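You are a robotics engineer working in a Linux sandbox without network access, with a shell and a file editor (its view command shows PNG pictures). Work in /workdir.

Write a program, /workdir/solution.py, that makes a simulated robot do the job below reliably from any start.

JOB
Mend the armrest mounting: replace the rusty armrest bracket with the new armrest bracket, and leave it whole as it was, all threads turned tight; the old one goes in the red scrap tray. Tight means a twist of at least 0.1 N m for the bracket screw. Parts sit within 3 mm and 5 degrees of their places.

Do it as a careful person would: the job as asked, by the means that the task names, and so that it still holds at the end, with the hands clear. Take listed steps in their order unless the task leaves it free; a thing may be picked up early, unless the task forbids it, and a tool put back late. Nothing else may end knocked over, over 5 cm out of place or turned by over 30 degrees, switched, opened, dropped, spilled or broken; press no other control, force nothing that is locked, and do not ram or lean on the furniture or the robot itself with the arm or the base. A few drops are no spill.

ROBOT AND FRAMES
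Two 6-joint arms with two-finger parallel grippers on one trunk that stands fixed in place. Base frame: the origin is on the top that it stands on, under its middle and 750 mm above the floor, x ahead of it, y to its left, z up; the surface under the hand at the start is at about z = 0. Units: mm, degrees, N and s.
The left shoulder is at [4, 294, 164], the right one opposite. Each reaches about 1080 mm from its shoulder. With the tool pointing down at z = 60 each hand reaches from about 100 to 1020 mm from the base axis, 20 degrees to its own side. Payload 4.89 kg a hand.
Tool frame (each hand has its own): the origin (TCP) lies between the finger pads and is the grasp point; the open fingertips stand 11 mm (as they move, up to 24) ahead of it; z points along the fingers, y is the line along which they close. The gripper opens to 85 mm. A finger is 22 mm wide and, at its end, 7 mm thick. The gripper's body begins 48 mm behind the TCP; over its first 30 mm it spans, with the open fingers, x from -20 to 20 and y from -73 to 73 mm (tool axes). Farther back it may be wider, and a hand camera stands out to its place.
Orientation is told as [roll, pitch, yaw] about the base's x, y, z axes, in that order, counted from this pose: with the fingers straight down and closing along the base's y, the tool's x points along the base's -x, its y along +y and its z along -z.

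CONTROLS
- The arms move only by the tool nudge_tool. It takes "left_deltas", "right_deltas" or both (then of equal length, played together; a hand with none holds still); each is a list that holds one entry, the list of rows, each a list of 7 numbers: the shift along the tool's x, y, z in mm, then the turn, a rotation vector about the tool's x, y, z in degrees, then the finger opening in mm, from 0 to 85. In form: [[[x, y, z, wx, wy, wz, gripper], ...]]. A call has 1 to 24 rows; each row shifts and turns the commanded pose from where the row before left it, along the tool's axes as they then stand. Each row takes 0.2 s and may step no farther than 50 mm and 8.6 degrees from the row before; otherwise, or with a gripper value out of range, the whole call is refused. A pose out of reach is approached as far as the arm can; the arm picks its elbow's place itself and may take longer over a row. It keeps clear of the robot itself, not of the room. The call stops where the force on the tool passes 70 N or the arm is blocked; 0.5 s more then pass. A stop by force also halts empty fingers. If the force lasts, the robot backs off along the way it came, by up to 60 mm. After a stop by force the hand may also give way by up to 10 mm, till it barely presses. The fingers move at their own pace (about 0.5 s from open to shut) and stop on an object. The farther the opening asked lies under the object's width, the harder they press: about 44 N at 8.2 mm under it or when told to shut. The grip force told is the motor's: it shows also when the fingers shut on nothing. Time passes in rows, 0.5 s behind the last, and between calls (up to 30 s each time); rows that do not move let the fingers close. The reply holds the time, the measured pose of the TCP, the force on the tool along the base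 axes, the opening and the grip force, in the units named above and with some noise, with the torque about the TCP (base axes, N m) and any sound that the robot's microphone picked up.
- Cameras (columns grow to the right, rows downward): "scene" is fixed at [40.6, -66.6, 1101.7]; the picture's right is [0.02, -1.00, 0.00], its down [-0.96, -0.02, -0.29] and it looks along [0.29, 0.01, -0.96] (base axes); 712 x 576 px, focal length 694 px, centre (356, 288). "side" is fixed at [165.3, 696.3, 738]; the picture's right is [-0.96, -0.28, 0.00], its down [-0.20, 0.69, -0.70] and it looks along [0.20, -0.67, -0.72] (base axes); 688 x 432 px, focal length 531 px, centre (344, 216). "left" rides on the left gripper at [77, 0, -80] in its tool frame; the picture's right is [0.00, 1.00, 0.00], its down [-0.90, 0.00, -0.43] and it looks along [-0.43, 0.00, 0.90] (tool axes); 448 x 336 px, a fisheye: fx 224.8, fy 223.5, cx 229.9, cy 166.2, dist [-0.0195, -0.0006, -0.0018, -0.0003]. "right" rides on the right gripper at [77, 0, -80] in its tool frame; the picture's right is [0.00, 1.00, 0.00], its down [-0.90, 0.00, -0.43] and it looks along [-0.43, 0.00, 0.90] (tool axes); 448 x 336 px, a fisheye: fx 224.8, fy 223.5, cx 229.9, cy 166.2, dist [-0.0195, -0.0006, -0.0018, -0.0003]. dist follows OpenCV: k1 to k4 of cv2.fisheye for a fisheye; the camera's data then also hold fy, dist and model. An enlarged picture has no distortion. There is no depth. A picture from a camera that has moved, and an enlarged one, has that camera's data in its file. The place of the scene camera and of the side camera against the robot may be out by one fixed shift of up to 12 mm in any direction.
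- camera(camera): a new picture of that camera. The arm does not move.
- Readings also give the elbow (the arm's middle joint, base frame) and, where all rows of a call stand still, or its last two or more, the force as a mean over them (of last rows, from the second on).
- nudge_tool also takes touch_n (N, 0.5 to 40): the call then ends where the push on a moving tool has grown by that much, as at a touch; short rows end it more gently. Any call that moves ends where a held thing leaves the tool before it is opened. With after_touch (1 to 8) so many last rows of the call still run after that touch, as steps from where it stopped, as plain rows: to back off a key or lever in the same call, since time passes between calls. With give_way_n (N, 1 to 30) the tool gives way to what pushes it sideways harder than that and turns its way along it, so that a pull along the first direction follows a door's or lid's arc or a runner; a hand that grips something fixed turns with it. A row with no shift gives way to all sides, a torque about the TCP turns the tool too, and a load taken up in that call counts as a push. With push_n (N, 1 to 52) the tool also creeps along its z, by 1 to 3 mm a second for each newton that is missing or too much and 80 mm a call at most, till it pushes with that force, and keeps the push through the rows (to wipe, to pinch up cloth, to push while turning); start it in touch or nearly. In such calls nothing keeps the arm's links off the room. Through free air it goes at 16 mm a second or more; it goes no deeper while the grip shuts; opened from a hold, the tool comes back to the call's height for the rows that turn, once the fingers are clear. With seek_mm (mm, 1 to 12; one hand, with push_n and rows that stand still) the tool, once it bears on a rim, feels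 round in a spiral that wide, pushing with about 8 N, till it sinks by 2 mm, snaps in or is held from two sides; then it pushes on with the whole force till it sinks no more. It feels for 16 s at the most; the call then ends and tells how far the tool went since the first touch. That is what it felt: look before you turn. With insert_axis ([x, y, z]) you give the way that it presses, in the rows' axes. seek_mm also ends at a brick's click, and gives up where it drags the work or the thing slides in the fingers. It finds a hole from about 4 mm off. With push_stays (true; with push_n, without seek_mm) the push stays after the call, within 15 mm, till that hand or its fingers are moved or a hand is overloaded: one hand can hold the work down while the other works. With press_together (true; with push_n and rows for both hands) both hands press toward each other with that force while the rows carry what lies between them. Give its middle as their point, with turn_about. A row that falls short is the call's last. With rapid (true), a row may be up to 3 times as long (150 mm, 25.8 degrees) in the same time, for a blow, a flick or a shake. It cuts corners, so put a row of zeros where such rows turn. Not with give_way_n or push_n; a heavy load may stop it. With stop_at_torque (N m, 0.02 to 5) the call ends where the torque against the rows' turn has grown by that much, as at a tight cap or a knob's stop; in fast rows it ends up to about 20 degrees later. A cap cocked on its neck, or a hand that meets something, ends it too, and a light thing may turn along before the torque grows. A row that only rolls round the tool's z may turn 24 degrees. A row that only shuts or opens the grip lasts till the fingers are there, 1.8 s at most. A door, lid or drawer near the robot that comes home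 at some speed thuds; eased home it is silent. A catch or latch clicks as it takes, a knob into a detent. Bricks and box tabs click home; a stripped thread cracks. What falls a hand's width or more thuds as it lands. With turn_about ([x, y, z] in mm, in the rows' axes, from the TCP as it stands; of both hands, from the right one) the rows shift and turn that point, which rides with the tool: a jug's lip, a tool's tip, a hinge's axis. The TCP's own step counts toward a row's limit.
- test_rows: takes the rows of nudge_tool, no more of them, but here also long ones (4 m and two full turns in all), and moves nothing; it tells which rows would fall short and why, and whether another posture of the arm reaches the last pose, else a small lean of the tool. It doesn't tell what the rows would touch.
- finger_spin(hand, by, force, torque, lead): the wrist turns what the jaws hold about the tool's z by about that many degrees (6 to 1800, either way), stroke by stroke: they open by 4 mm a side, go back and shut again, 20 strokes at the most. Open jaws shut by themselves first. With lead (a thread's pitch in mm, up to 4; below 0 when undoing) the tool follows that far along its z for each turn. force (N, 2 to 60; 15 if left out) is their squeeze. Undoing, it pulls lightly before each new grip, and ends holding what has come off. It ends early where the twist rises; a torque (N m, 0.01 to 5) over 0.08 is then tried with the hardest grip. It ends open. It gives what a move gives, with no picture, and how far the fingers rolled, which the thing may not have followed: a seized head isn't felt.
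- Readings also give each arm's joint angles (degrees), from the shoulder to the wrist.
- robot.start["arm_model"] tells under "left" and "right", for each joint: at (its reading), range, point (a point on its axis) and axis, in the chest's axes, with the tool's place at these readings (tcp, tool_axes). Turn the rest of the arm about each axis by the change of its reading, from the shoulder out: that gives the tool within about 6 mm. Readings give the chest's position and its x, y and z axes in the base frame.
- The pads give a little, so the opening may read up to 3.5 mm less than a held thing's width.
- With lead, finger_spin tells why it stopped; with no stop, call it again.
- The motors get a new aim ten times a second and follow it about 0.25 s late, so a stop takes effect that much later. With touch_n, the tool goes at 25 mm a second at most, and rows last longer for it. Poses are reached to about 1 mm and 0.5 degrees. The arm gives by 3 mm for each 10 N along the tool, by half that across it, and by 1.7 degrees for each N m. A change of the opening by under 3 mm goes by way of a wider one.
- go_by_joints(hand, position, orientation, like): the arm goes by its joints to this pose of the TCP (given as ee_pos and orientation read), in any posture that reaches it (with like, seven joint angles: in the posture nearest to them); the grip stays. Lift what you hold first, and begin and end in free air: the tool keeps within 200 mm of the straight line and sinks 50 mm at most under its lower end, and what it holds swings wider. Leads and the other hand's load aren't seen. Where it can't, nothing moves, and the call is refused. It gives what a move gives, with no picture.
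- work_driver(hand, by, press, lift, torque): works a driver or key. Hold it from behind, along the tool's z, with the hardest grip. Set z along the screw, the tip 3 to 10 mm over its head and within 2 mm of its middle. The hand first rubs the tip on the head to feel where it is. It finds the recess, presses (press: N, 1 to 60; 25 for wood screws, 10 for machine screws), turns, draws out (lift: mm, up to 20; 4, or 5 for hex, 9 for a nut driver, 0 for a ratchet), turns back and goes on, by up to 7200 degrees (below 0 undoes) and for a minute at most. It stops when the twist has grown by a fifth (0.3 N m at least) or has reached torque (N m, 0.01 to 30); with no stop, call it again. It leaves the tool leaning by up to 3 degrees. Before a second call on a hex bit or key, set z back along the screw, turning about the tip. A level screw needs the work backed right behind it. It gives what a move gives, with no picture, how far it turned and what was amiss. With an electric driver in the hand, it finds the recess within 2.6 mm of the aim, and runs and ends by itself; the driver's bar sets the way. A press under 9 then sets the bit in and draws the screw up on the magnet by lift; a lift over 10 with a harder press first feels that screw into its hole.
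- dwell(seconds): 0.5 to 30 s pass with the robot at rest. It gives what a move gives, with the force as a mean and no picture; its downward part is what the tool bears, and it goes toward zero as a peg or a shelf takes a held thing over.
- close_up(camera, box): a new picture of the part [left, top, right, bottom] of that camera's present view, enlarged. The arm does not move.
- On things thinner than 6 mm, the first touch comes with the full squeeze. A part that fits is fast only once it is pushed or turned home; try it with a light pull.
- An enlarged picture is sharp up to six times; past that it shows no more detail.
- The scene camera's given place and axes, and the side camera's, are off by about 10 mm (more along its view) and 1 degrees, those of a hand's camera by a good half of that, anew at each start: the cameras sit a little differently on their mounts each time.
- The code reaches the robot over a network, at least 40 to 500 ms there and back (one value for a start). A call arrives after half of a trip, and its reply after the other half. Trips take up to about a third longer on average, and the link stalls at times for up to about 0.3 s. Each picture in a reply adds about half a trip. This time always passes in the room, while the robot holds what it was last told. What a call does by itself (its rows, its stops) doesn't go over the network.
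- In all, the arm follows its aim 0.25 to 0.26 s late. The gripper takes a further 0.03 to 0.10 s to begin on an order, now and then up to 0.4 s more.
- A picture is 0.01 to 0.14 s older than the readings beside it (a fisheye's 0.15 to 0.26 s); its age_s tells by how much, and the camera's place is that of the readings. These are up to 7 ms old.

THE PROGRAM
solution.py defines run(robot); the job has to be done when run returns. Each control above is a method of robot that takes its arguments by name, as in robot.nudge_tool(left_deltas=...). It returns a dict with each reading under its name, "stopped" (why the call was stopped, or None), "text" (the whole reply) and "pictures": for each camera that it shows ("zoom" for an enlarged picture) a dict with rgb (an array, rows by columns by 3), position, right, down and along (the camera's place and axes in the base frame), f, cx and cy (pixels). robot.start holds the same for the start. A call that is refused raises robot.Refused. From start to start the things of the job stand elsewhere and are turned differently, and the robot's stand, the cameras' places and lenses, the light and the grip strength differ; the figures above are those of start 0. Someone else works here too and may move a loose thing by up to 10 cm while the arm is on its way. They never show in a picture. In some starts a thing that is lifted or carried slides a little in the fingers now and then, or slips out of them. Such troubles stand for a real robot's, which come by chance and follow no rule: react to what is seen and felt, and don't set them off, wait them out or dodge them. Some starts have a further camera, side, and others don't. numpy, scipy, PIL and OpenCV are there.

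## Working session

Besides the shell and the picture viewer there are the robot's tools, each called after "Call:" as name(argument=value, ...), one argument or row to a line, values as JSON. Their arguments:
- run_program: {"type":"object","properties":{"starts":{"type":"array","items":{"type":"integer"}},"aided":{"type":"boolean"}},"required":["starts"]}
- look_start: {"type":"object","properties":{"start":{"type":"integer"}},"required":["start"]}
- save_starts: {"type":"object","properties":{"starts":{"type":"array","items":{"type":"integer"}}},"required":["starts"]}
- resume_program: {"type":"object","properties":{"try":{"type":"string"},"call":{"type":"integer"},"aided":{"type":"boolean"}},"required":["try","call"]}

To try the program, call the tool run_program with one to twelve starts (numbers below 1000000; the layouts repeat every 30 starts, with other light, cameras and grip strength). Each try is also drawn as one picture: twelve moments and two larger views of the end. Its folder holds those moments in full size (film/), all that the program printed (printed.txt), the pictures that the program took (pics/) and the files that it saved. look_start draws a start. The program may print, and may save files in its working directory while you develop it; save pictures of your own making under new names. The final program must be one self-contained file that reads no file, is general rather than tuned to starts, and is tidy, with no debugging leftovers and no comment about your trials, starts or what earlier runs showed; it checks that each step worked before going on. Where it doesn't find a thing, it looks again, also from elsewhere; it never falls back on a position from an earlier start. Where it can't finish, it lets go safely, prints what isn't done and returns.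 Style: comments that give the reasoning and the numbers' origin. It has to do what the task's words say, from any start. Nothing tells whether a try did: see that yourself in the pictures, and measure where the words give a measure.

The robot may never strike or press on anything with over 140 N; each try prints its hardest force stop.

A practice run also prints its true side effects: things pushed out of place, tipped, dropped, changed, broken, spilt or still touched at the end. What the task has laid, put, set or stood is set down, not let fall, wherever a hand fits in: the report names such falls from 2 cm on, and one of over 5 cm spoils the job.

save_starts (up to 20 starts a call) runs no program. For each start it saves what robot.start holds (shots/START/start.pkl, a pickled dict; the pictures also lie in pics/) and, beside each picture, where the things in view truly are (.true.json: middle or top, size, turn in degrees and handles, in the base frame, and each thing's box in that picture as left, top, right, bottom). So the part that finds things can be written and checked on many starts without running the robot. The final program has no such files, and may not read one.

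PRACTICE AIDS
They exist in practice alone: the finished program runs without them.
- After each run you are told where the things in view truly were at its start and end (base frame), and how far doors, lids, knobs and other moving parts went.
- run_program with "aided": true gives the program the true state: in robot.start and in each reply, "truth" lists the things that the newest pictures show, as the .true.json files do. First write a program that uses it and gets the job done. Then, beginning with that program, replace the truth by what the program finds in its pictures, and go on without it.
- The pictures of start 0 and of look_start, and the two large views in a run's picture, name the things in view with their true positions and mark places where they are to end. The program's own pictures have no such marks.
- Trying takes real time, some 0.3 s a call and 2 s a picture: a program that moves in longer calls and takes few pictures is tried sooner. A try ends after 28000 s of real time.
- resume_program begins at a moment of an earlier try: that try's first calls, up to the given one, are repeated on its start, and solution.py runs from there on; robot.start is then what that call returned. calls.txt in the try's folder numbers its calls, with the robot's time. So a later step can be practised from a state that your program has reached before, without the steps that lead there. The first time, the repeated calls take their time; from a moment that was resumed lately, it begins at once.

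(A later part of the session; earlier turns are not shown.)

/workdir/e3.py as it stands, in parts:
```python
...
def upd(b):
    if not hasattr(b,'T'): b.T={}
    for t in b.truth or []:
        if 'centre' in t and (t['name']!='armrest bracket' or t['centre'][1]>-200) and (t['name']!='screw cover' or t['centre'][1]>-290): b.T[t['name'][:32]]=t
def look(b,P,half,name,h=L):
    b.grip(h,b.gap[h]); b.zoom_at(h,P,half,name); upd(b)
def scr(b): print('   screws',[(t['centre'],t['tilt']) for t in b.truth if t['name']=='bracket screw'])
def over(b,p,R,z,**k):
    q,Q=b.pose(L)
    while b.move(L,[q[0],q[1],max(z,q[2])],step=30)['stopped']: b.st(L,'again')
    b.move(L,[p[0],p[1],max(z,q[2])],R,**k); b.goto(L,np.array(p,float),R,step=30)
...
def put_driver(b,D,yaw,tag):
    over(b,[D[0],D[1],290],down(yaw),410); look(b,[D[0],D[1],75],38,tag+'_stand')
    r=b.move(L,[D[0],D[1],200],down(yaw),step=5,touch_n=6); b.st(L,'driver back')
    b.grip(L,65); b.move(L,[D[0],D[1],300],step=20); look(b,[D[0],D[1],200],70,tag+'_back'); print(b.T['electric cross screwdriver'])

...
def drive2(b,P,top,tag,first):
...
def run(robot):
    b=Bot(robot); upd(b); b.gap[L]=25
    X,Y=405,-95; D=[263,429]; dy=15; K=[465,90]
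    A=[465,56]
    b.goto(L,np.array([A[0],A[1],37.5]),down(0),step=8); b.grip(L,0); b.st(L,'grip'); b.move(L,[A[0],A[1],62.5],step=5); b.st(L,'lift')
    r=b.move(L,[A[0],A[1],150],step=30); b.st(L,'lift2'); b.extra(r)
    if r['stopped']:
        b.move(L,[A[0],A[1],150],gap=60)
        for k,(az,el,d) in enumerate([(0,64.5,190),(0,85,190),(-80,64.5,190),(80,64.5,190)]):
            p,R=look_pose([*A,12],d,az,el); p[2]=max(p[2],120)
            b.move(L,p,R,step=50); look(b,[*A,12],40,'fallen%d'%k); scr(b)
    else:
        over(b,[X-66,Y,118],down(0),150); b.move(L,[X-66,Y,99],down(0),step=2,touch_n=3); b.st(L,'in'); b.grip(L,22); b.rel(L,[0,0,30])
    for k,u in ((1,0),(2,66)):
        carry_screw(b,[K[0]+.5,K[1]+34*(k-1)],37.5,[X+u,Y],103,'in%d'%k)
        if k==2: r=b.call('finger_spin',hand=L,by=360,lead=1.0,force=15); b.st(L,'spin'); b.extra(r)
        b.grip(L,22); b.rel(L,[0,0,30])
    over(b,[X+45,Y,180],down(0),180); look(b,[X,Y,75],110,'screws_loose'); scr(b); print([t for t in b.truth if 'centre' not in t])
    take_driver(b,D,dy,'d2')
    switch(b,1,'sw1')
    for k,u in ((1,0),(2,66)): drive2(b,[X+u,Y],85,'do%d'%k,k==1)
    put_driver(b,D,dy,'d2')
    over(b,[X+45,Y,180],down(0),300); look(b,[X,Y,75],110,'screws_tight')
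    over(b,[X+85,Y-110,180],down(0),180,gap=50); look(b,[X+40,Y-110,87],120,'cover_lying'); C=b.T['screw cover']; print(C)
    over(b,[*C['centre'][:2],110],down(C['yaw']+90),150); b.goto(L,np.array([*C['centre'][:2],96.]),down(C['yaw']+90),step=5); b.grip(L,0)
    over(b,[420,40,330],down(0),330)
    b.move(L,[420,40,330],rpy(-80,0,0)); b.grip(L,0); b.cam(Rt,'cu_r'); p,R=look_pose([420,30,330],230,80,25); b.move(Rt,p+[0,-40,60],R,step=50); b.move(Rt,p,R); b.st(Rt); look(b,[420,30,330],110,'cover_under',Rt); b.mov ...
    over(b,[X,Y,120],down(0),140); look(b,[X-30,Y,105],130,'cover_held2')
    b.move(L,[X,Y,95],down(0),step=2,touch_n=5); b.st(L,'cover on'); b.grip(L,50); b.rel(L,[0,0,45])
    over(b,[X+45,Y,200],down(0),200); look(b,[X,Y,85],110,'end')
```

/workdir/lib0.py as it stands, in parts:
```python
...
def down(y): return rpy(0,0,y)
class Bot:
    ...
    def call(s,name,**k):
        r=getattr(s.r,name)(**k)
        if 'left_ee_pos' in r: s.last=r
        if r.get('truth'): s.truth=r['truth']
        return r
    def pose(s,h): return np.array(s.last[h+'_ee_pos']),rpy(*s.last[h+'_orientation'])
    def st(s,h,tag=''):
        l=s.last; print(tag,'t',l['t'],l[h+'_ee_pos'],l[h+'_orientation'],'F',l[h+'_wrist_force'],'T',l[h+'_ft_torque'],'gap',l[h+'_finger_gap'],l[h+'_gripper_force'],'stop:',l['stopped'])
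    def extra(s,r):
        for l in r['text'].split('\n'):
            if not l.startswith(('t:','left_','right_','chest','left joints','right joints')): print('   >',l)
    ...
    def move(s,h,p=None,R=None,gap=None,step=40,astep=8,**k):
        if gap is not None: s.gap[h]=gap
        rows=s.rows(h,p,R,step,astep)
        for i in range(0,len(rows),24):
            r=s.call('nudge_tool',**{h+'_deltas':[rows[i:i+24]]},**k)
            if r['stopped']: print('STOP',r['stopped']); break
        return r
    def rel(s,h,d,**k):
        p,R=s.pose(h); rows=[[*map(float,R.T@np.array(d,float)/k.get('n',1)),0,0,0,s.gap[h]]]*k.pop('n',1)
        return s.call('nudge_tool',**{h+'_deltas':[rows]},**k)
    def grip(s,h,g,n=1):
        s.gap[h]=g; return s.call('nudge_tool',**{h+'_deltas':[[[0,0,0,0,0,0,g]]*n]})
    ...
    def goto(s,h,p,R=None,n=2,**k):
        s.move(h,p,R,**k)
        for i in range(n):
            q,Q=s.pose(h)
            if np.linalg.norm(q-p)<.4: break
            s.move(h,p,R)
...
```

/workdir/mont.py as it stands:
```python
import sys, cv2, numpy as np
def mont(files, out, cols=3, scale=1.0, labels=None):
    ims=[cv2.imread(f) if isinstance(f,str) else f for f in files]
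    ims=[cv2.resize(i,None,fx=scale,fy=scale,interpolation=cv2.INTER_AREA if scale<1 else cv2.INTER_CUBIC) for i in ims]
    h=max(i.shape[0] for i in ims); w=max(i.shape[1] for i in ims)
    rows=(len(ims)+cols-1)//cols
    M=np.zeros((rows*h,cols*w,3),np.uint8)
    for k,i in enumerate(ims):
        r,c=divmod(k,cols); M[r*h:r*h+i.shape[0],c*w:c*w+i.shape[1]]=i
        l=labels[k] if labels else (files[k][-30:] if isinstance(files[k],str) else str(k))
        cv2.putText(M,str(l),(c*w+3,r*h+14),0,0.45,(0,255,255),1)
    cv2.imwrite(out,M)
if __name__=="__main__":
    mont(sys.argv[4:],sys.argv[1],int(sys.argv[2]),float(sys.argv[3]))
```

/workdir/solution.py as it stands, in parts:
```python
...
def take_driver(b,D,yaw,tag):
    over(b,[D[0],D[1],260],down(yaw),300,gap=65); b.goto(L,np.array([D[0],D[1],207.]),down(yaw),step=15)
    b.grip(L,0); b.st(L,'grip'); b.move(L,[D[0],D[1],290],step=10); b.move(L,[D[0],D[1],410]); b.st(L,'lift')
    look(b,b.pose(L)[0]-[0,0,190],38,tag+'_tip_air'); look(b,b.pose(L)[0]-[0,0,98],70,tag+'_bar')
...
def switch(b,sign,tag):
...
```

```bash
cd /workdir; cut -c1-230 runs/016_start0/printed.txt | head -12; sed -n '280,345p' runs/016_start0/calls.txt | tr '\n' ';' | cut -c1-1500; echo; sed -n '280,345p' runs/015_start0/calls.txt | tr '\n' ';' | cut -c1-1500;  python3 mont.py v/a.png 4 0.8 runs/016_start0/{screws_loose,d2_tip_air,do1_aim,do1_done,d2_stand,cover_under,cover_held2,end}.png
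```

```text
[39.8, 24.2, 0.0, 84.7, 109.0, 90.2, 39.7]
[39.7, 22.8, 0.0, 80.7, 103.6, 89.6, 129.9]
   screws [([468.0, 58.0, 14.0], 52), ([466.0, 91.0, 12.0], 0), ([466.0, 124.0, 12.0], 0)]
[{'name': 'scrap', 'top': [242.0, 255.0, 4.0], 'size': [134.0, 214.0], 'yaw': -90.0}]
grip t 412.5 [263.2, 428.1, 207.4] [0.4, -0.5, 14.8] F [0.5, 0.6, 3.9] T [0.06, 0.05, -0.02] gap 41.9 43.8 stop: None
lift t 416.3 [264.2, 430.4, 410.3] [0.0, 0.0, 14.8] F [0.5, -0.2, -3.5] T [-0.01, -0.02, -0.01] gap 41.9 43.8 stop: None
fork t 432.3 [420.4, 39.9, 329.3] [-0.5, -80.0, 45.8] F [0.6, -0.3, -0.2] T [-0.01, 0.0, 0.03] gap 85.2 0.1 stop: None
[-5.0]
bar t 439.0 [434.4, 25.2, 329.6] [-0.4, -80.0, 45.2] F [-0.2, 0.4, 0.4] T [-0.04, 0.02, 0.01] gap 85.2 0.1 stop: None
 t 439.0 [419.5, 40.1, 429.9] [-0.1, -0.1, 45.1] F [0.8, 0.2, -3.4] T [0.01, 0.02, 0.04] gap 41.9 43.2 stop: None
   > heard: click
[5.0]
280 317.3 s nudge_tool;281 318.2 s nudge_tool;282 319.4 s nudge_tool;283 320.4 s nudge_tool;284 321.2 s nudge_tool;285 322.2 s nudge_tool;286 324.0 s nudge_tool;287 325.2 s nudge_tool;288 326.6 s nudge_tool;289 327.4 s nudge_tool;290 328.2 s nudge_tool;291 328.3 s close_up;292 329.6 s nudge_tool;293 330.4 s nudge_tool;294 330.5 s close_up;295 333.4 s nudge_tool;296 334.2 s nudge_tool;297 334.3 s close_up;298 338.9 s nudge_tool;299 339.8 s nudge_tool;300 339.8 s close_up;301 340.9 s nudge_tool;302 343.7 s nudge_tool;303 344.9 s nudge_tool;304 345.7 s nudge_tool;305 346.5 s nudge_tool;306 347.3 s nudge_tool;307 347.4 s close_up;308 348.6 s nudge_tool;309 349.5 s nudge_tool;310 350.3 s nudge_tool;311 351.3 s nudge_tool;312 352.9 s nudge_tool;313 354.1 s nudge_tool;314 356.5 s nudge_tool;315 358.2 s nudge_tool;316 359.0 s nudge_tool;317 359.9 s nudge_tool;318 360.7 s nudge_tool;319 360.8 s close_up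;320 363.2 s nudge_tool;321 364.2 s nudge_tool;322 365.1 s nudge_tool;323 365.9 s nudge_tool;324 367.7 s nudge_tool;325 368.9 s nudge_tool;326 369.7 s nudge_tool;327 370.5 s nudge_tool;328 371.3 s nudge_tool;329 371.4 s close_up;330 372.8 s nudge_tool;331 373.6 s nudge_tool;332 374.5 s nudge_tool;333 375.5 s nudge_tool;334 377.3 s nudge_tool;335 378.5 s nudge_tool;336 381.1 s nudge_tool;337 382.9 s nudge_tool;338 383.6 s nudge_tool;339 384.5 s nudge_tool;340 385.2 s nudge_tool;341 385.4 s close_up;342 388.0 s nudge_tool;343 390.1 s finger_spin;344 391.4 s nudge_tool;345 394.4 s nudge_to

280 317.3 s nudge_tool;281 318.2 s nudge_tool;282 319.4 s nudge_tool;283 320.4 s nudge_tool;284 321.2 s nudge_tool;285 322.2 s nudge_tool;286 324.0 s nudge_tool;287 324.8 s nudge_tool;288 326.2 s nudge_tool;289 327.0 s nudge_tool;290 327.8 s nudge_tool;291 327.9 s close_up;292 329.2 s nudge_tool;293 330.0 s nudge_tool;294 330.1 s close_up;295 332.9 s nudge_tool;296 333.8 s nudge_tool;297 333.9 s close_up;298 338.5 s nudge_tool;299 339.3 s nudge_tool;300 339.4 s close_up;301 340.5 s nudge_tool;302 343.1 s nudge_tool;303 344.3 s nudge_tool;304 345.1 s nudge_tool;305 345.9 s nudge_tool;306 346.7 s nudge_tool;307 346.8 s close_up;308 348.1 s nudge_tool;309 348.9 s nudge_tool;310 349.7 s nudge_tool;311 350.7 s nudge_tool;312 352.3 s nudge_tool;313 353.5 s nudge_tool;314 355.4 s nudge_tool;315 356.4 s nudge_tool;316 357.2 s nudge_tool;317 358.0 s nudge_tool;318 358.8 s nudge_tool;319 358.9 s close_up;320 361.2 s nudge_tool;321 362.3 s nudge_tool;322 363.1 s nudge_tool;323 363.9 s nudge_tool;324 365.7 s nudge_tool;325 366.9 s nudge_tool;326 367.7 s nudge_tool;327 368.5 s nudge_tool;328 369.3 s nudge_tool;329 369.4 s close_up;330 370.9 s nudge_tool;331 371.8 s nudge_tool;332 372.6 s nudge_tool;333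 373.6 s nudge_tool;334 375.4 s nudge_tool;335 376.6 s nudge_tool;336 378.5 s nudge_tool;337 379.6 s nudge_tool;338 380.4 s nudge_tool;339 381.2 s nudge_tool;340 381.9 s nudge_tool;341 382.1 s close_up;342 384.6 s nudge_tool;343 402.9 s finger_spin;344 403.9 s nudge_tool;345 404.7 s nudge_to
```

View /workdir/v/a.png

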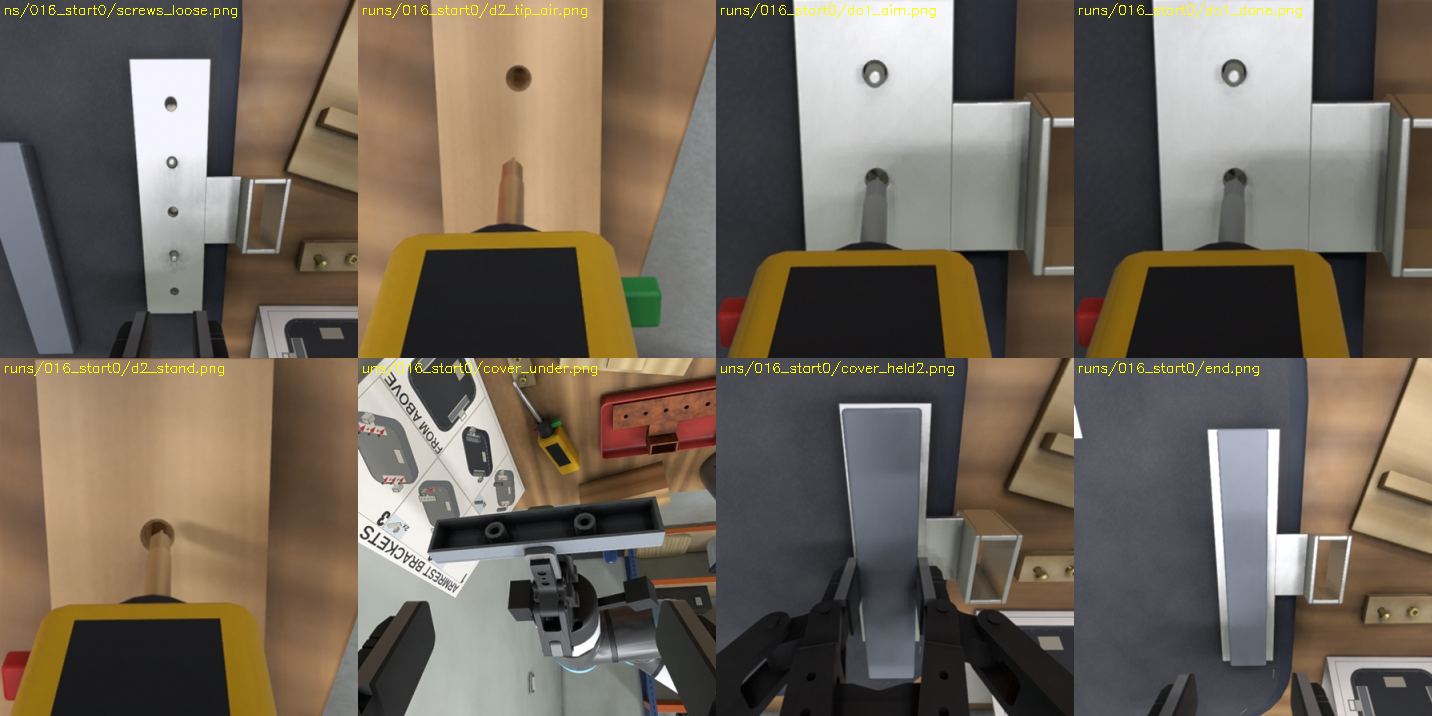

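```bash
cd /workdir; python3 - <<'E'
s=open('e3.py').read()
i=s.index("    A=[465,56]"); j=s.index("    for k,u in ((1,0),(2,66)):\n        carry")
s=s[:i]+s[j:]
s=s.replace("for k,u in ((1,0),(2,66)):\n        carry","for k,u in ((2,66),(1,0),(0,-66)):\n        carry")
s=s.replace("        if k==2: r=b.call('finger_spin',hand=L,by=360,lead=1.0,force=15); b.st(L,'spin'); b.extra(r)\n","")
s=s.replace("for k,u in ((1,0),(2,66)): drive2(b,[X+u,Y],85,'do%d'%k,k==1)","for k,u in ((1,0),(0,-66),(2,66)): drive2(b,[X+u,Y],85,'do%d'%k,k==1)")
i=s.index("    put_driver(b,D,dy,'d2')\n    over(b,[X+45,Y,180],down(0),300); look(b,[X,Y,75],110,'screws_tight')")
s=s[:i]+"    over(b,[X-20,Y,330],down(0),330); look(b,[X,Y,75],70,'screws_tight'); scr(b)\n"
open('solution.py','w').write(open('lib0.py').read()+s)
E
tail -14 solution.py
```

```text
      for i in range(8):
        r=b.call('nudge_tool',left_deltas=[[[0,0,0,0,0,0,0]]*5],push_n=12); b.st(L,'push'); b.extra(r)
    b.rel(L,[0,0,15]); look(b,[P[0],P[1],82],38,tag+'_done'); scr(b); print([t for t in b.truth if 'centre' not in t])
def run(robot):
    b=Bot(robot); upd(b); b.gap[L]=25
    X,Y=405,-95; D=[263,429]; dy=15; K=[465,90]
    for k,u in ((2,66),(1,0),(0,-66)):
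        carry_screw(b,[K[0]+.5,K[1]+34*(k-1)],37.5,[X+u,Y],103,'in%d'%k)
        b.grip(L,22); b.rel(L,[0,0,30])
    over(b,[X+45,Y,180],down(0),180); look(b,[X,Y,75],110,'screws_loose'); scr(b); print([t for t in b.truth if 'centre' not in t])
    take_driver(b,D,dy,'d2')
    switch(b,1,'sw1')
    for k,u in ((1,0),(0,-66),(2,66)): drive2(b,[X+u,Y],85,'do%d'%k,k==1)
    over(b,[X-20,Y,330],down(0),330); look(b,[X,Y,75],70,'screws_tight'); scr(b)
```

Call:
resume_program(
  try="014_start0",
  call=281,
  aided=true,
)

```text
start 0: the program ran to its end; ended at 522 s after 182 calls; force stops 0; side effects: ts drivers power is still touched; picture: runs/017_start0/film.png
truly, at the start (base frame, mm): armrest bracket middle [304.0, 89.0, 37.0], turned -105.0 degrees; armrest bracket middle [405.0, -430.0, 79.0], turned 90.0 degrees; screw cover middle [405.0, -95.0, 84.0], turned -90.0 degrees; screw cover middle [405.0, -405.0, 84.0], turned -90.0 degrees; rusty armrest bracket middle [405.0, -70.0, 79.0], turned -90.0 degrees; scrap top [243.0, 256.0, 4.0], turned -90.0 degrees; typist seat middle [405.0, -250.0, 43.0], turned -90.0 degrees; seat leaflet middle [628.0, 211.0, 133.0], turned -91.0 degrees; screw block middle [465.0, 90.0, 6.0], turned -90.0 degrees; bracket rest middle [304.0, 89.0, 14.0], turned -105.0 degrees; electric cross screwdriver middle [263.0, 429.0, 159.0], turned 15.0 degrees; cross screwdriver middle [344.0, 450.0, 101.0], turned 15.0 degrees; red scrap tray middle [243.0, 256.0, 13.0], turned -90.0 degrees
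truly, at the end (base frame, mm): armrest bracket middle [405.0, -70.0, 79.0], turned -90.0 degrees; armrest bracket middle [405.0, -430.0, 79.0], turned 90.0 degrees; bracket screw middle [349.0, -89.0, 79.0], turned 115.0 degrees; bracket screw middle [405.0, -95.0, 71.0], turned -173.0 degrees; bracket screw middle [471.0, -95.0, 72.0], turned -174.0 degrees; screw cover middle [444.0, -205.0, 79.0], turned -90.0 degrees; screw cover middle [405.0, -405.0, 84.0], turned -90.0 degrees; rusty armrest bracket middle [242.0, 254.0, 21.0], turned -90.0 degrees; scrap top [242.0, 255.0, 4.0], turned -90.0 degrees; electric cross screwdriver middle [387.0, -95.0, 280.0], turned 0.0 degrees; way bar (green end pushed in: it drives in; red: o middle [385.0, -100.0, 229.0], slid to 5.0 (shut -5.0, open 5.0); electric cross screwdriver shaft middle [383.0, -95.0, 176.0], turned to 331.0 degrees (shut 0.0, open 360.0); typist seat middle [405.0, -250.0, 43.0], turned -90.0 degrees; bracket rest middle [304.0, 89.0, 14.0], turned -105.0 degrees; screw block middle [466.0, 89.0, 6.0], turned -90.0 degrees
truly, parts that move: way bar (green end pushed in: it drives in; red: o slides from -5 (shut) to 5 (open) mm: -5 at the start, -5 to 5 on the way, 5 at the end; electric cross screwdriver shaft turns from 0 (shut) to 360 (open) degrees: 13677.9 at the start, 331 to 13677.9 on the way, 331 at the end
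0.4, -0.2, 8.8] T [-0.13, 0.13, 0.07] gap 41.8 44.0 stop: None
push t 483.5 [343.3, -95.9, 258.0] [0.3, -0.3, -0.1] F [0.4, 0.3, 5.7] T [-0.06, -0.06, 0.06] gap 41.8 44.2 stop: None
push t 485.1 [343.0, -96.2, 258.0] [0.4, -0.4, -0.1] F [1.4, 0.7, 7.5] T [0.22, -0.15, 0.0] gap 41.8 43.9 stop: None
push t 486.7 [343.3, -95.7, 258.0] [0.3, -0.3, -0.1] F [0.6, 0.0, 7.1] T [0.07, -0.13, 0.04] gap 41.8 43.6 stop: None
push t 488.3 [343.2, -96.1, 258.0] [0.4, -0.4, -0.1] F [0.6, 1.0, 9.4] T [0.27, 0.01, 0.02] gap 41.8 43.6 stop: None
push t 489.9 [343.1, -96.4, 258.0] [0.4, -0.4, -0.1] F [1.1, 1.2, 8.8] T [0.18, -0.12, 0.01] gap 41.8 43.3 stop: None
   screws [([350.0, -89.0, 79.0], 74), ([405.0, -95.0, 71.0], 0), ([471.0, -95.0, 78.0], 0)]
[{'name': 'scrap', 'top': [242.0, 255.0, 4.0], 'size': [134.0, 214.0], 'yaw': -90.0}]
aim err [ 4.  0. -5.]
STOP stopped in row 7 (left hand): the force on the tool changed by as much as was asked; the commanded pose now lies on the row's line, as far along as the tool got
touch t 501.8 [475.6, -94.5, 288.7] [0.4, 0.4, -0.1] F [-0.2, 0.1, -2.1] T [0.02, 0.02, -0.01] gap 41.8 43.7 stop: stopped in row 7 (left hand): the force on the tool changed by as much as was asked; the commanded pose now lies on the row's line, as far along as the tool got
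push t 503.5 [476.9, -94.0, 287.7] [0.4, 0.0, 0.0] F [0.8, 0.2, 7.5] T [0.08, -0.33, 0.02] gap 41.8 43.4 stop: None
push t 505.1 [476.3, -94.2, 285.7] [0.2, 0.4, 0.0] F [0.0, 0.7, 6.5] T [0.1, -0.05, 0.05] gap 41.8 44.2 stop: None
push t 506.7 [476.0, -94.9, 283.9] [-0.4, 0.4, -0.1] F [-0.6, -1.7, 7.9] T [-0.2, 0.2, 0.08] gap 41.8 43.9 stop: None
push t 508.3 [476.3, -94.0, 282.7] [0.6, 0.5, -0.1] F [-0.2, 0.8, 9.1] T [0.23, 0.13, -0.02] gap 41.8 43.6 stop: None
push t 509.9 [476.4, -94.2, 282.6] [0.5, 0.3, -0.1] F [0.2, 0.7, 9.2] T [0.1, 0.09, 0.05] gap 41.8 43.5 stop: None
push t 511.5 [476.3, -94.2, 282.6] [0.5, 0.4, -0.1] F [0.2, 0.6, 9.5] T [0.15, 0.1, 0.02] gap 41.8 44.3 stop: None
push t 513.1 [476.3, -94.2, 282.6] [0.5, 0.4, -0.1] F [-0.2, -0.1, 9.0] T [0.14, 0.13, -0.01] gap 41.8 43.0 stop: None
push t 514.7 [476.3, -94.2, 282.6] [0.5, 0.4, -0.1] F [-0.1, 0.8, 10.5] T [0.13, 0.12, 0.0] gap 41.8 44.3 stop: None
   screws [([349.0, -89.0, 79.0], 74), ([405.0, -95.0, 71.0], 0), ([471.0, -95.0, 72.0], 0)]
[{'name': 'scrap', 'top': [242.0, 255.0, 4.0], 'size': [134.0, 214.0], 'yaw': -90.0}]
   screws [([349.0, -89.0, 79.0], 74), ([405.0, -95.0, 71.0], 0), ([471.0, -95.0, 72.0], 0)]
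```

```bash
cd /workdir; cut -c1-150 runs/017_start0/printed.txt | grep -v '^STOP stopped in row.*changed' | grep -v "^\[{'name': 'scrap"
```

```text
grip t 328.5 [465.9, 123.3, 38.5] [0.0, 0.2, 0.1] F [0.1, 0.3, 1.4] T [0.04, -0.01, 0.0] gap 10.3 44.2 stop: None
   screws [([465.0, 55.0, 12.0], 0), ([466.0, 91.0, 12.0], 0), ([471.0, -95.0, 91.0], 1)]
in t 340.6 [470.7, -94.6, 104.7] [0.1, -0.2, 0.1] F [0.2, 0.8, 0.4] T [-0.02, 0.03, 0.0] gap 10.3 43.9 stop: stopped in row 9 (left hand): the force o
grip t 352.6 [465.3, 90.1, 36.8] [-0.1, 0.0, -0.4] F [-0.4, -0.7, 0.4] T [0.01, 0.01, -0.02] gap 10.3 43.4 stop: None
   screws [([465.0, 55.0, 12.0], 0), ([406.0, -95.0, 92.0], 0), ([471.0, -95.0, 78.0], 0)]
in t 364.8 [405.8, -95.6, 104.3] [0.3, 0.1, 0.1] F [-0.1, 2.8, -0.7] T [0.06, 0.0, -0.01] gap 10.3 43.7 stop: stopped in row 10 (left hand): the force
grip t 376.9 [466.6, 55.7, 37.1] [0.2, 0.5, 0.1] F [-0.2, 0.1, -0.3] T [0.03, 0.01, 0.01] gap 10.7 43.8 stop: None
   screws [([338.0, -94.0, 92.0], 1), ([405.0, -95.0, 78.0], 0), ([471.0, -95.0, 78.0], 0)]
in t 387.1 [339.1, -94.3, 107.8] [0.0, 0.2, 0.3] F [1.3, 0.5, 0.4] T [-0.02, -0.04, 0.0] gap 10.7 44.3 stop: stopped in row 7 (left hand): the force o
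   screws [([343.0, -93.0, 78.0], 58), ([405.0, -95.0, 78.0], 0), ([471.0, -95.0, 78.0], 0)]
grip t 406.9 [262.9, 429.3, 206.8] [-0.1, -0.4, 14.9] F [0.6, 0.3, -1.2] T [-0.03, -0.02, 0.0] gap 41.8 43.7 stop: None
lift t 410.5 [263.6, 429.8, 408.7] [-0.1, -0.4, 14.9] F [0.6, -0.4, -3.2] T [0.01, 0.03, -0.03] gap 41.8 44.3 stop: None
fork t 426.4 [420.1, 39.6, 330.3] [1.3, -79.8, 43.9] F [0.3, -1.5, 0.2] T [0.0, 0.04, 0.0] gap 85.2 0.0 stop: None
[-5.0]
bar t 433.1 [434.9, 23.5, 329.6] [0.9, -79.9, 44.2] F [0.6, -0.6, 0.4] T [-0.01, -0.03, 0.01] gap 85.2 0.1 stop: None
 t 433.1 [420.5, 39.0, 430.2] [0.3, -0.1, 44.8] F [0.7, -0.3, -3.0] T [-0.02, 0.0, 0.02] gap 41.8 44.0 stop: None
   > heard: click
[5.0]
bar t 435.1 [434.9, 26.0, 330.1] [-0.4, -80.1, 45.2] F [0.3, 0.5, 0.4] T [-0.04, -0.02, -0.02] gap 85.2 0.1 stop: None
 t 435.1 [420.5, 39.0, 430.2] [0.3, -0.1, 44.8] F [-0.3, -0.7, -3.8] T [-0.02, -0.04, 0.0] gap 41.8 43.4 stop: None
[5.0]
aim err [ 3.  0. -8.]
touch t 453.1 [407.7, -94.3, 283.9] [-0.1, 0.0, 0.1] F [0.5, -0.4, -2.1] T [0.02, -0.04, -0.02] gap 41.8 44.0 stop: stopped in row 10 (left hand): the
push t 454.8 [407.7, -94.2, 282.5] [0.0, -0.1, 0.1] F [0.3, 1.1, 7.6] T [0.21, -0.03, 0.04] gap 41.8 43.3 stop: None
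push t 456.4 [407.6, -94.2, 280.9] [0.0, -0.1, 0.1] F [-0.7, 0.2, 5.2] T [0.15, -0.03, 0.02] gap 41.8 43.8 stop: None
push t 458.0 [407.8, -94.3, 279.1] [0.0, -0.1, 0.1] F [0.5, 1.9, 8.5] T [0.19, -0.02, 0.01] gap 41.8 44.2 stop: None
push t 459.6 [407.4, -94.4, 276.7] [0.0, -0.1, 0.1] F [0.9, 0.6, 7.6] T [0.3, -0.03, 0.07] gap 41.8 44.1 stop: None
push t 461.2 [408.0, -95.3, 277.3] [-0.1, -0.4, -0.1] F [1.1, 0.4, 13.2] T [0.16, -0.04, 0.05] gap 41.8 43.3 stop: None
push t 462.8 [407.7, -95.2, 276.7] [-0.2, -0.5, -0.1] F [1.3, -0.9, -1.3] T [-0.21, -0.33, -0.03] gap 41.8 43.3 stop: None
push t 464.4 [407.2, -95.2, 275.7] [-0.2, -0.5, -0.1] F [0.9, 0.2, 10.7] T [0.21, -0.13, 0.04] gap 41.8 43.7 stop: None
push t 466.0 [407.2, -94.8, 275.6] [-0.3, -0.4, -0.1] F [2.2, 0.9, 6.7] T [0.06, -0.23, 0.04] gap 41.8 43.5 stop: None
   screws [([343.0, -93.0, 78.0], 58), ([405.0, -95.0, 71.0], 0), ([471.0, -95.0, 78.0], 0)]
aim err [  4.  -1. -10.]
touch t 477.1 [342.1, -96.8, 278.5] [-0.2, 0.0, -0.1] F [-0.2, 0.6, -3.5] T [-0.03, 0.0, 0.01] gap 41.8 43.5 stop: stopped in row 12 (left hand): the 
push t 478.6 [342.8, -96.3, 278.2] [-0.2, 0.2, 0.0] F [-0.8, -0.3, 8.5] T [-0.22, -0.27, 0.04] gap 41.8 43.9 stop: None
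push t 480.3 [343.1, -96.4, 277.8] [-0.1, 0.1, 0.0] F [-1.2, -1.2, 9.9] T [-0.25, 0.3, 0.1] gap 41.8 44.0 stop: None
push t 481.9 [342.9, -96.0, 277.5] [-0.1, 0.0, 0.0] F [-0.4, -0.2, 8.8] T [-0.13, 0.13, 0.07] gap 41.8 44.0 stop: None
push t 483.5 [343.3, -95.9, 258.0] [0.3, -0.3, -0.1] F [0.4, 0.3, 5.7] T [-0.06, -0.06, 0.06] gap 41.8 44.2 stop: None
push t 485.1 [343.0, -96.2, 258.0] [0.4, -0.4, -0.1] F [1.4, 0.7, 7.5] T [0.22, -0.15, 0.0] gap 41.8 43.9 stop: None
push t 486.7 [343.3, -95.7, 258.0] [0.3, -0.3, -0.1] F [0.6, 0.0, 7.1] T [0.07, -0.13, 0.04] gap 41.8 43.6 stop: None
push t 488.3 [343.2, -96.1, 258.0] [0.4, -0.4, -0.1] F [0.6, 1.0, 9.4] T [0.27, 0.01, 0.02] gap 41.8 43.6 stop: None
push t 489.9 [343.1, -96.4, 258.0] [0.4, -0.4, -0.1] F [1.1, 1.2, 8.8] T [0.18, -0.12, 0.01] gap 41.8 43.3 stop: None
   screws [([350.0, -89.0, 79.0], 74), ([405.0, -95.0, 71.0], 0), ([471.0, -95.0, 78.0], 0)]
aim err [ 4.  0. -5.]
touch t 501.8 [475.6, -94.5, 288.7] [0.4, 0.4, -0.1] F [-0.2, 0.1, -2.1] T [0.02, 0.02, -0.01] gap 41.8 43.7 stop: stopped in row 7 (left hand): the f
push t 503.5 [476.9, -94.0, 287.7] [0.4, 0.0, 0.0] F [0.8, 0.2, 7.5] T [0.08, -0.33, 0.02] gap 41.8 43.4 stop: None
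push t 505.1 [476.3, -94.2, 285.7] [0.2, 0.4, 0.0] F [0.0, 0.7, 6.5] T [0.1, -0.05, 0.05] gap 41.8 44.2 stop: None
push t 506.7 [476.0, -94.9, 283.9] [-0.4, 0.4, -0.1] F [-0.6, -1.7, 7.9] T [-0.2, 0.2, 0.08] gap 41.8 43.9 stop: None
push t 508.3 [476.3, -94.0, 282.7] [0.6, 0.5, -0.1] F [-0.2, 0.8, 9.1] T [0.23, 0.13, -0.02] gap 41.8 43.6 stop: None
push t 509.9 [476.4, -94.2, 282.6] [0.5, 0.3, -0.1] F [0.2, 0.7, 9.2] T [0.1, 0.09, 0.05] gap 41.8 43.5 stop: None
push t 511.5 [476.3, -94.2, 282.6] [0.5, 0.4, -0.1] F [0.2, 0.6, 9.5] T [0.15, 0.1, 0.02] gap 41.8 44.3 stop: None
push t 513.1 [476.3, -94.2, 282.6] [0.5, 0.4, -0.1] F [-0.2, -0.1, 9.0] T [0.14, 0.13, -0.01] gap 41.8 43.0 stop: None
push t 514.7 [476.3, -94.2, 282.6] [0.5, 0.4, -0.1] F [-0.1, 0.8, 10.5] T [0.13, 0.12, 0.0] gap 41.8 44.3 stop: None
   screws [([349.0, -89.0, 79.0], 74), ([405.0, -95.0, 71.0], 0), ([471.0, -95.0, 72.0], 0)]
   screws [([349.0, -89.0, 79.0], 74), ([405.0, -95.0, 71.0], 0), ([471.0, -95.0, 72.0], 0)]
```

```bash
cd /workdir; python3 - <<'E'
s=open('e3.py').read()
s=s[:s.index('def run(robot):')]
s+='''
def scy(b): print('   screws',[(t['centre'],t['yaw'],t['tilt']) for t in b.truth if t['name']=='bracket screw'])
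def twist(b,P,sg,n,tag):
    out=[]
    for i in range(n):
        r=b.call('nudge_tool',left_deltas=[[[0,0,0,0,0,sg*2,0]]+[[0,0,0,0,0,0,0]]*4]); out.append((r['left_orientation'][2],r['left_ft_torque'][2]))
    print(tag,out)
def run(robot):
    b=Bot(robot); upd(b)
    X,Y=405,-95
    b.move(Rt,[480,-480,400],down(0),step=50)
    over(b,[X,Y,150],down(0),400,gap=50)
    b.move(L,[X,Y,101],down(0),step=10); b.grip(L,0)
    b.move(L,[X,Y,130],down(0),step=10)
    b.move(L,[X+40,Y-110,130],down(0)); b.move(L,[X+40,Y-110,102],down(0),step=15)
    b.move(L,[X+40,Y-110,85],down(0),step=2,touch_n=4); b.grip(L,50); b.rel(L,[0,0,40])
    P=np.array([X+66,Y,77.])
    over(b,[P[0],P[1],110],down(0),150,gap=22); look(b,P,38,'a0'); scy(b)
    b.goto(L,np.array([P[0],P[1],100.2]),down(0),step=4); b.grip(L,0); b.st(L,'grip')
    twist(b,P,1,5,'tighter'); look(b,P,38,'a1'); scy(b)
    twist(b,P,-1,16,'undo'); look(b,P,38,'a2'); scy(b)
    for i in range(4):
        r=b.call('nudge_tool',left_deltas=[[[0,0,0,0,0,-10,0]]*3]); b.st(L,'turn')
    look(b,P,38,'a3'); scy(b)
    b.grip(L,22); b.rel(L,[0,0,30]); b.move(L,None,down(0))
    P=np.array([X,Y,77.])
    over(b,[P[0],P[1],110],down(0),130,gap=22); look(b,P,38,'b0'); scy(b)
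    b.goto(L,np.array([P[0],P[1],100.2]),down(0),step=4)
    r=b.call('finger_spin',hand=L,by=-720,lead=-1.0,force=60); b.st(L,'spin'); b.extra(r); print(r['left_joint angles']); b.gap[L]=19; look(b,P,38,'b1'); scy(b)
    r=b.call('finger_spin',hand=L,by=1000,lead=1.0,force=15,torque=.2); b.st(L,'spin'); b.extra(r); print(r['left_joint angles']); b.gap[L]=19; look(b,P,38,'b2'); scy(b)
    b.move(L,None,down(b.last['left_orientation'][2]*.5)); b.goto(L,np.array([P[0],P[1],100.2]),down(0),step=4); look(b,P,38,'b3'); scy(b); b.grip(L,0)
    twist(b,P,1,6,'tighter'); look(b,P,38,'b4'); scy(b)
    twist(b,P,-1,16,'undo'); look(b,P,38,'b5'); scy(b)
'''
open('e4.py','w').write(s)
open('solution.py','w').write(open('lib0.py').read()+s)
E
```

```text
(no output)
```

Call:
run_program(
  starts=[0],
  aided=true,
)

```text
start 0: the program ran to its end; ended at 246 s after 108 calls; force stops 0; side effects: ts screw is still touched; picture: runs/018_start0/film.png
truly, at the start (base frame, mm): armrest bracket middle [304.0, 89.0, 37.0], turned -105.0 degrees; armrest bracket middle [405.0, -430.0, 79.0], turned 90.0 degrees; screw cover middle [405.0, -95.0, 84.0], turned -90.0 degrees; screw cover middle [405.0, -405.0, 84.0], turned -90.0 degrees; rusty armrest bracket middle [405.0, -70.0, 79.0], turned -90.0 degrees; scrap top [243.0, 256.0, 4.0], turned -90.0 degrees; typist seat middle [405.0, -250.0, 43.0], turned -90.0 degrees; seat leaflet middle [628.0, 211.0, 133.0], turned -91.0 degrees; screw block middle [465.0, 90.0, 6.0], turned -90.0 degrees; bracket rest middle [304.0, 89.0, 14.0], turned -105.0 degrees; electric cross screwdriver middle [263.0, 429.0, 159.0], turned 15.0 degrees; cross screwdriver middle [344.0, 450.0, 101.0], turned 15.0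 degrees; red scrap tray middle [243.0, 256.0, 13.0], turned -90.0 degrees
truly, at the end (base frame, mm): armrest bracket middle [304.0, 89.0, 37.0], turned -105.0 degrees; armrest bracket middle [405.0, -430.0, 79.0], turned 90.0 degrees; bracket screw middle [339.0, -95.0, 72.0], turned -90.0 degrees; bracket screw middle [405.0, -95.0, 72.0], turned -95.0 degrees; screw cover middle [444.0, -205.0, 79.0], turned -90.0 degrees; screw cover middle [405.0, -405.0, 84.0], turned -90.0 degrees; rusty armrest bracket middle [405.0, -70.0, 79.0], turned -90.0 degrees; scrap top [243.0, 256.0, 4.0], turned -90.0 degrees; typist seat middle [405.0, -250.0, 43.0], turned -90.0 degrees; screw block middle [465.0, 90.0, 6.0], turned -90.0 degrees; bracket rest middle [304.0, 89.0, 14.0], turned -105.0 degrees; seat leaflet middle [628.0, 211.0, 133.0], turned -91.0 degrees; red scrap tray middle [243.0, 256.0, 13.0], turned -90.0 degrees
STOP stopped in row 4 (left hand): the force on the tool changed by as much as was asked; the commanded pose now lies on the row's line, as far along as the tool got
   screws [([471.0, -95.0, 72.0], -90.0, 0)]
grip t 28.2 [471.1, -94.8, 100.4] [0.2, 0.1, 0.0] F [-0.5, 1.7, -0.4] T [0.02, 0.01, 0.04] gap 10.4 43.4 stop: None
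tighter [(-2.1, 0.04), (-4.0, 0.03), (-6.0, 0.04), (-7.9, 0.02), (-9.8, 0.06)]
   screws [([471.0, -95.0, 72.0], -100.0, 0)]
undo [(-8.2, 0.0), (-6.2, -0.03), (-4.3, -0.05), (-2.1, -0.03), (-0.4, 0.02), (1.8, 0.0), (4.0, -0.02), (6.2, -0.01), (8.0, -0.03), (10.0, -0.02), (12.0, 0.0), (14.0, -0.05), (16.0, 0.0), (18.0, 0.0), (19.7, -0.01), (22.1, 0.07)]
   screws [([471.0, -95.0, 72.0], -68.0, 0)]
turn t 65.4 [471.4, -94.6, 100.7] [0.1, 0.1, 52.0] F [0.2, 0.7, 0.0] T [0.01, 0.01, 0.02] gap 10.4 44.1 stop: None
turn t 66.6 [471.3, -94.5, 100.7] [0.3, -0.1, 82.0] F [-3.8, 4.6, 1.7] T [0.01, 0.02, -0.02] gap 10.4 43.5 stop: None
turn t 67.8 [471.1, -94.6, 100.8] [0.3, -0.4, 112.1] F [-3.1, -0.4, 1.0] T [0.03, 0.02, -0.03] gap 10.4 44.0 stop: None
turn t 69.0 [471.1, -94.5, 100.9] [0.6, 0.0, 136.1] F [-5.8, -3.3, 0.2] T [-0.01, 0.08, 0.01] gap 10.4 43.8 stop: None
   screws [([471.0, -95.0, 72.0], 46.0, 0)]
   screws [([405.0, -95.0, 72.0], -90.0, 0)]
spin t 148.0 [404.5, -95.2, 101.5] [0.6, 0.1, 0.3] F [0.4, 0.4, -0.2] T [0.01, 0.0, 0.02] gap 17.9 0.0 stop: None
   > fingers rolled: -720.0
   > strokes: 6
[43.9, 24.3, 0.0, 97.6, 121.3, 90.4, 44.2]
   screws [([405.0, -95.0, 74.0], -89.0, 0)]
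spin t 196.9 [405.6, -94.8, 99.7] [-0.9, 0.2, -177.3] F [-0.2, -0.3, -0.5] T [-0.01, 0.0, -0.02] gap 17.0 0.1 stop: the twist at the wrist rose to the torque asked for
   > fingers rolled: 717.0
   > strokes: 6
   > stopped: the twist at the wrist rose to the torque asked for
[44.0, 24.5, 0.0, 97.6, 121.6, 90.8, -133.3]
   screws [([405.0, -95.0, 72.0], -107.0, 0)]
   screws [([405.0, -95.0, 72.0], -107.0, 0)]
tighter [(-1.7, 0.08), (-3.7, 0.07), (-5.8, 0.04), (-8.0, 0.06), (-9.9, 0.05), (-11.9, 0.08)]
   screws [([405.0, -95.0, 72.0], -108.0, 0)]
undo [(-10.0, -0.04), (-8.1, -0.01), (-5.9, 0.04), (-4.0, 0.06), (-1.9, -0.03), (-0.1, 0.0), (1.9, -0.01), (4.0, 0.06), (5.8, -0.04), (7.8, -0.02), (9.9, -0.05), (12.1, -0.05), (13.8, 0.0), (16.0, -0.04), (18.0, -0.02), (20.0, -0.02)]
   screws [([405.0, -95.0, 72.0], -95.0, 0)]
```

```bash
cd /workdir; cut -c1-330 runs/018_start0/printed.txt | grep -v '^STOP stopped in row.*changed' | head -22
```

```text
   screws [([471.0, -95.0, 72.0], -90.0, 0)]
grip t 28.2 [471.1, -94.8, 100.4] [0.2, 0.1, 0.0] F [-0.5, 1.7, -0.4] T [0.02, 0.01, 0.04] gap 10.4 43.4 stop: None
tighter [(-2.1, 0.04), (-4.0, 0.03), (-6.0, 0.04), (-7.9, 0.02), (-9.8, 0.06)]
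   screws [([471.0, -95.0, 72.0], -100.0, 0)]
undo [(-8.2, 0.0), (-6.2, -0.03), (-4.3, -0.05), (-2.1, -0.03), (-0.4, 0.02), (1.8, 0.0), (4.0, -0.02), (6.2, -0.01), (8.0, -0.03), (10.0, -0.02), (12.0, 0.0), (14.0, -0.05), (16.0, 0.0), (18.0, 0.0), (19.7, -0.01), (22.1, 0.07)]
   screws [([471.0, -95.0, 72.0], -68.0, 0)]
turn t 65.4 [471.4, -94.6, 100.7] [0.1, 0.1, 52.0] F [0.2, 0.7, 0.0] T [0.01, 0.01, 0.02] gap 10.4 44.1 stop: None
turn t 66.6 [471.3, -94.5, 100.7] [0.3, -0.1, 82.0] F [-3.8, 4.6, 1.7] T [0.01, 0.02, -0.02] gap 10.4 43.5 stop: None
turn t 67.8 [471.1, -94.6, 100.8] [0.3, -0.4, 112.1] F [-3.1, -0.4, 1.0] T [0.03, 0.02, -0.03] gap 10.4 44.0 stop: None
turn t 69.0 [471.1, -94.5, 100.9] [0.6, 0.0, 136.1] F [-5.8, -3.3, 0.2] T [-0.01, 0.08, 0.01] gap 10.4 43.8 stop: None
   screws [([471.0, -95.0, 72.0], 46.0, 0)]
   screws [([405.0, -95.0, 72.0], -90.0, 0)]
spin t 148.0 [404.5, -95.2, 101.5] [0.6, 0.1, 0.3] F [0.4, 0.4, -0.2] T [0.01, 0.0, 0.02] gap 17.9 0.0 stop: None
   > fingers rolled: -720.0
   > strokes: 6
[43.9, 24.3, 0.0, 97.6, 121.3, 90.4, 44.2]
   screws [([405.0, -95.0, 74.0], -89.0, 0)]
spin t 196.9 [405.6, -94.8, 99.7] [-0.9, 0.2, -177.3] F [-0.2, -0.3, -0.5] T [-0.01, 0.0, -0.02] gap 17.0 0.1 stop: the twist at the wrist rose to the torque asked for
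   > fingers rolled: 717.0
   > strokes: 6
   > stopped: the twist at the wrist rose to the torque asked for
[44.0, 24.5, 0.0, 97.6, 121.6, 90.8, -133.3]
```

```bash
cd /workdir; python3 - <<'E'
s=open('e4.py').read()
s=s[:s.index("    P=np.array([X+66,Y,77.])")]
s+='''
    print([(j['at'],j['range']) for j in robot.start['arm_model']['left']['joints']] if 'joints' in robot.start['arm_model']['left'] else robot.start['arm_model']['left'])
    def j7(): return b.last['left_joint angles'][6]
    def roll(d,gap,dz=0,rate=24,**k):
        n=max(1,int(np.ceil(abs(d)/rate))); b.gap[L]=gap
        return b.call('nudge_tool',left_deltas=[[[0,0,dz/n,0,0,-d/n,gap]]*n],**k)
    def unwind(): 
        roll(b.last['left_joint angles'][0]-j7(),b.gap[L])
    P=np.array([X+66,Y,77.])
    over(b,[P[0],P[1],110],down(0),150,gap=22)
    for tq in (.1,.15,.2,.3,.45):
        b.goto(L,np.array([P[0],P[1],100.2]),down(0),step=4)
        r=b.call('finger_spin',hand=L,by=100,lead=1.0,force=15,torque=tq); b.st(L,'spin %s'%tq); b.extra(r); b.gap[L]=19; unwind(); look(b,P,38,'a'); scy(b)
    b.rel(L,[0,0,30])
    P=np.array([X,Y,77.])
    over(b,[P[0],P[1],110],down(0),130,gap=20)
    b.goto(L,np.array([P[0],P[1],100.4]),down(0),step=4)
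    def centre(z):
        for i in range(2):
            if np.linalg.norm(b.pose(L)[0]-[P[0],P[1],z])>.5: b.move(L,[P[0],P[1],z],down(b.last['left_orientation'][2]))
    for i in range(8):
        roll(-150-j7(),20); centre(100.4); b.grip(L,0); roll(300,0,0); b.st(L,'undo'); b.grip(L,20)
    unwind(); look(b,P,38,'b1'); scy(b)
    centre(102); b.grip(L,0); b.move(L,[P[0],P[1],120],step=5); b.st(L,'lifted'); look(b,P,38,'b2'); scy(b)
    b.move(L,[P[0],P[1],100],down(0),step=2,touch_n=3); b.st(L,'in'); b.grip(L,20)
    for i in range(9):
        roll(150-j7(),20); centre(100.4); b.grip(L,0); r=roll(-300,0,0.8,stop_at_torque=.12); b.st(L,'do'); print(j7()); b.grip(L,20)
        if r['stopped']: break
    unwind(); look(b,P,38,'b3'); scy(b); centre(100.2)
    r=b.call('finger_spin',hand=L,by=360,lead=1.0,force=15,torque=.2); b.st(L,'spin'); b.extra(r); b.gap[L]=19; unwind(); look(b,P,38,'b4'); scy(b)
    b.rel(L,[0,0,30])
    P=np.array([X-66,Y,77.])
    over(b,[P[0],P[1],110],down(0),130,gap=20)
    roll(-150-j7(),20); centre(100.4); b.grip(L,0); roll(300,0,-.8); b.st(L,'undo'); b.grip(L,20); unwind(); look(b,P,38,'c1'); scy(b)
    b.rel(L,[0,0,30])
    take_driver(b,[263,429],15,'d2')
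    switch(b,1,'sw1')
    drive2(b,P,80,'c2',True); scy(b)
    b.goto(L,b.pose(L)[0]-[0,0,7],down(0))
    r=b.call('work_driver',hand=L,by=360,press=10,lift=4,torque=.2); b.st(L,'wd'); b.extra(r); b.rel(L,[0,0,15]); look(b,P,38,'c3'); scy(b)
'''
open('e5.py','w').write(s)
open('solution.py','w').write(open('lib0.py').read()+s)
E
```

```text
(no output)
```

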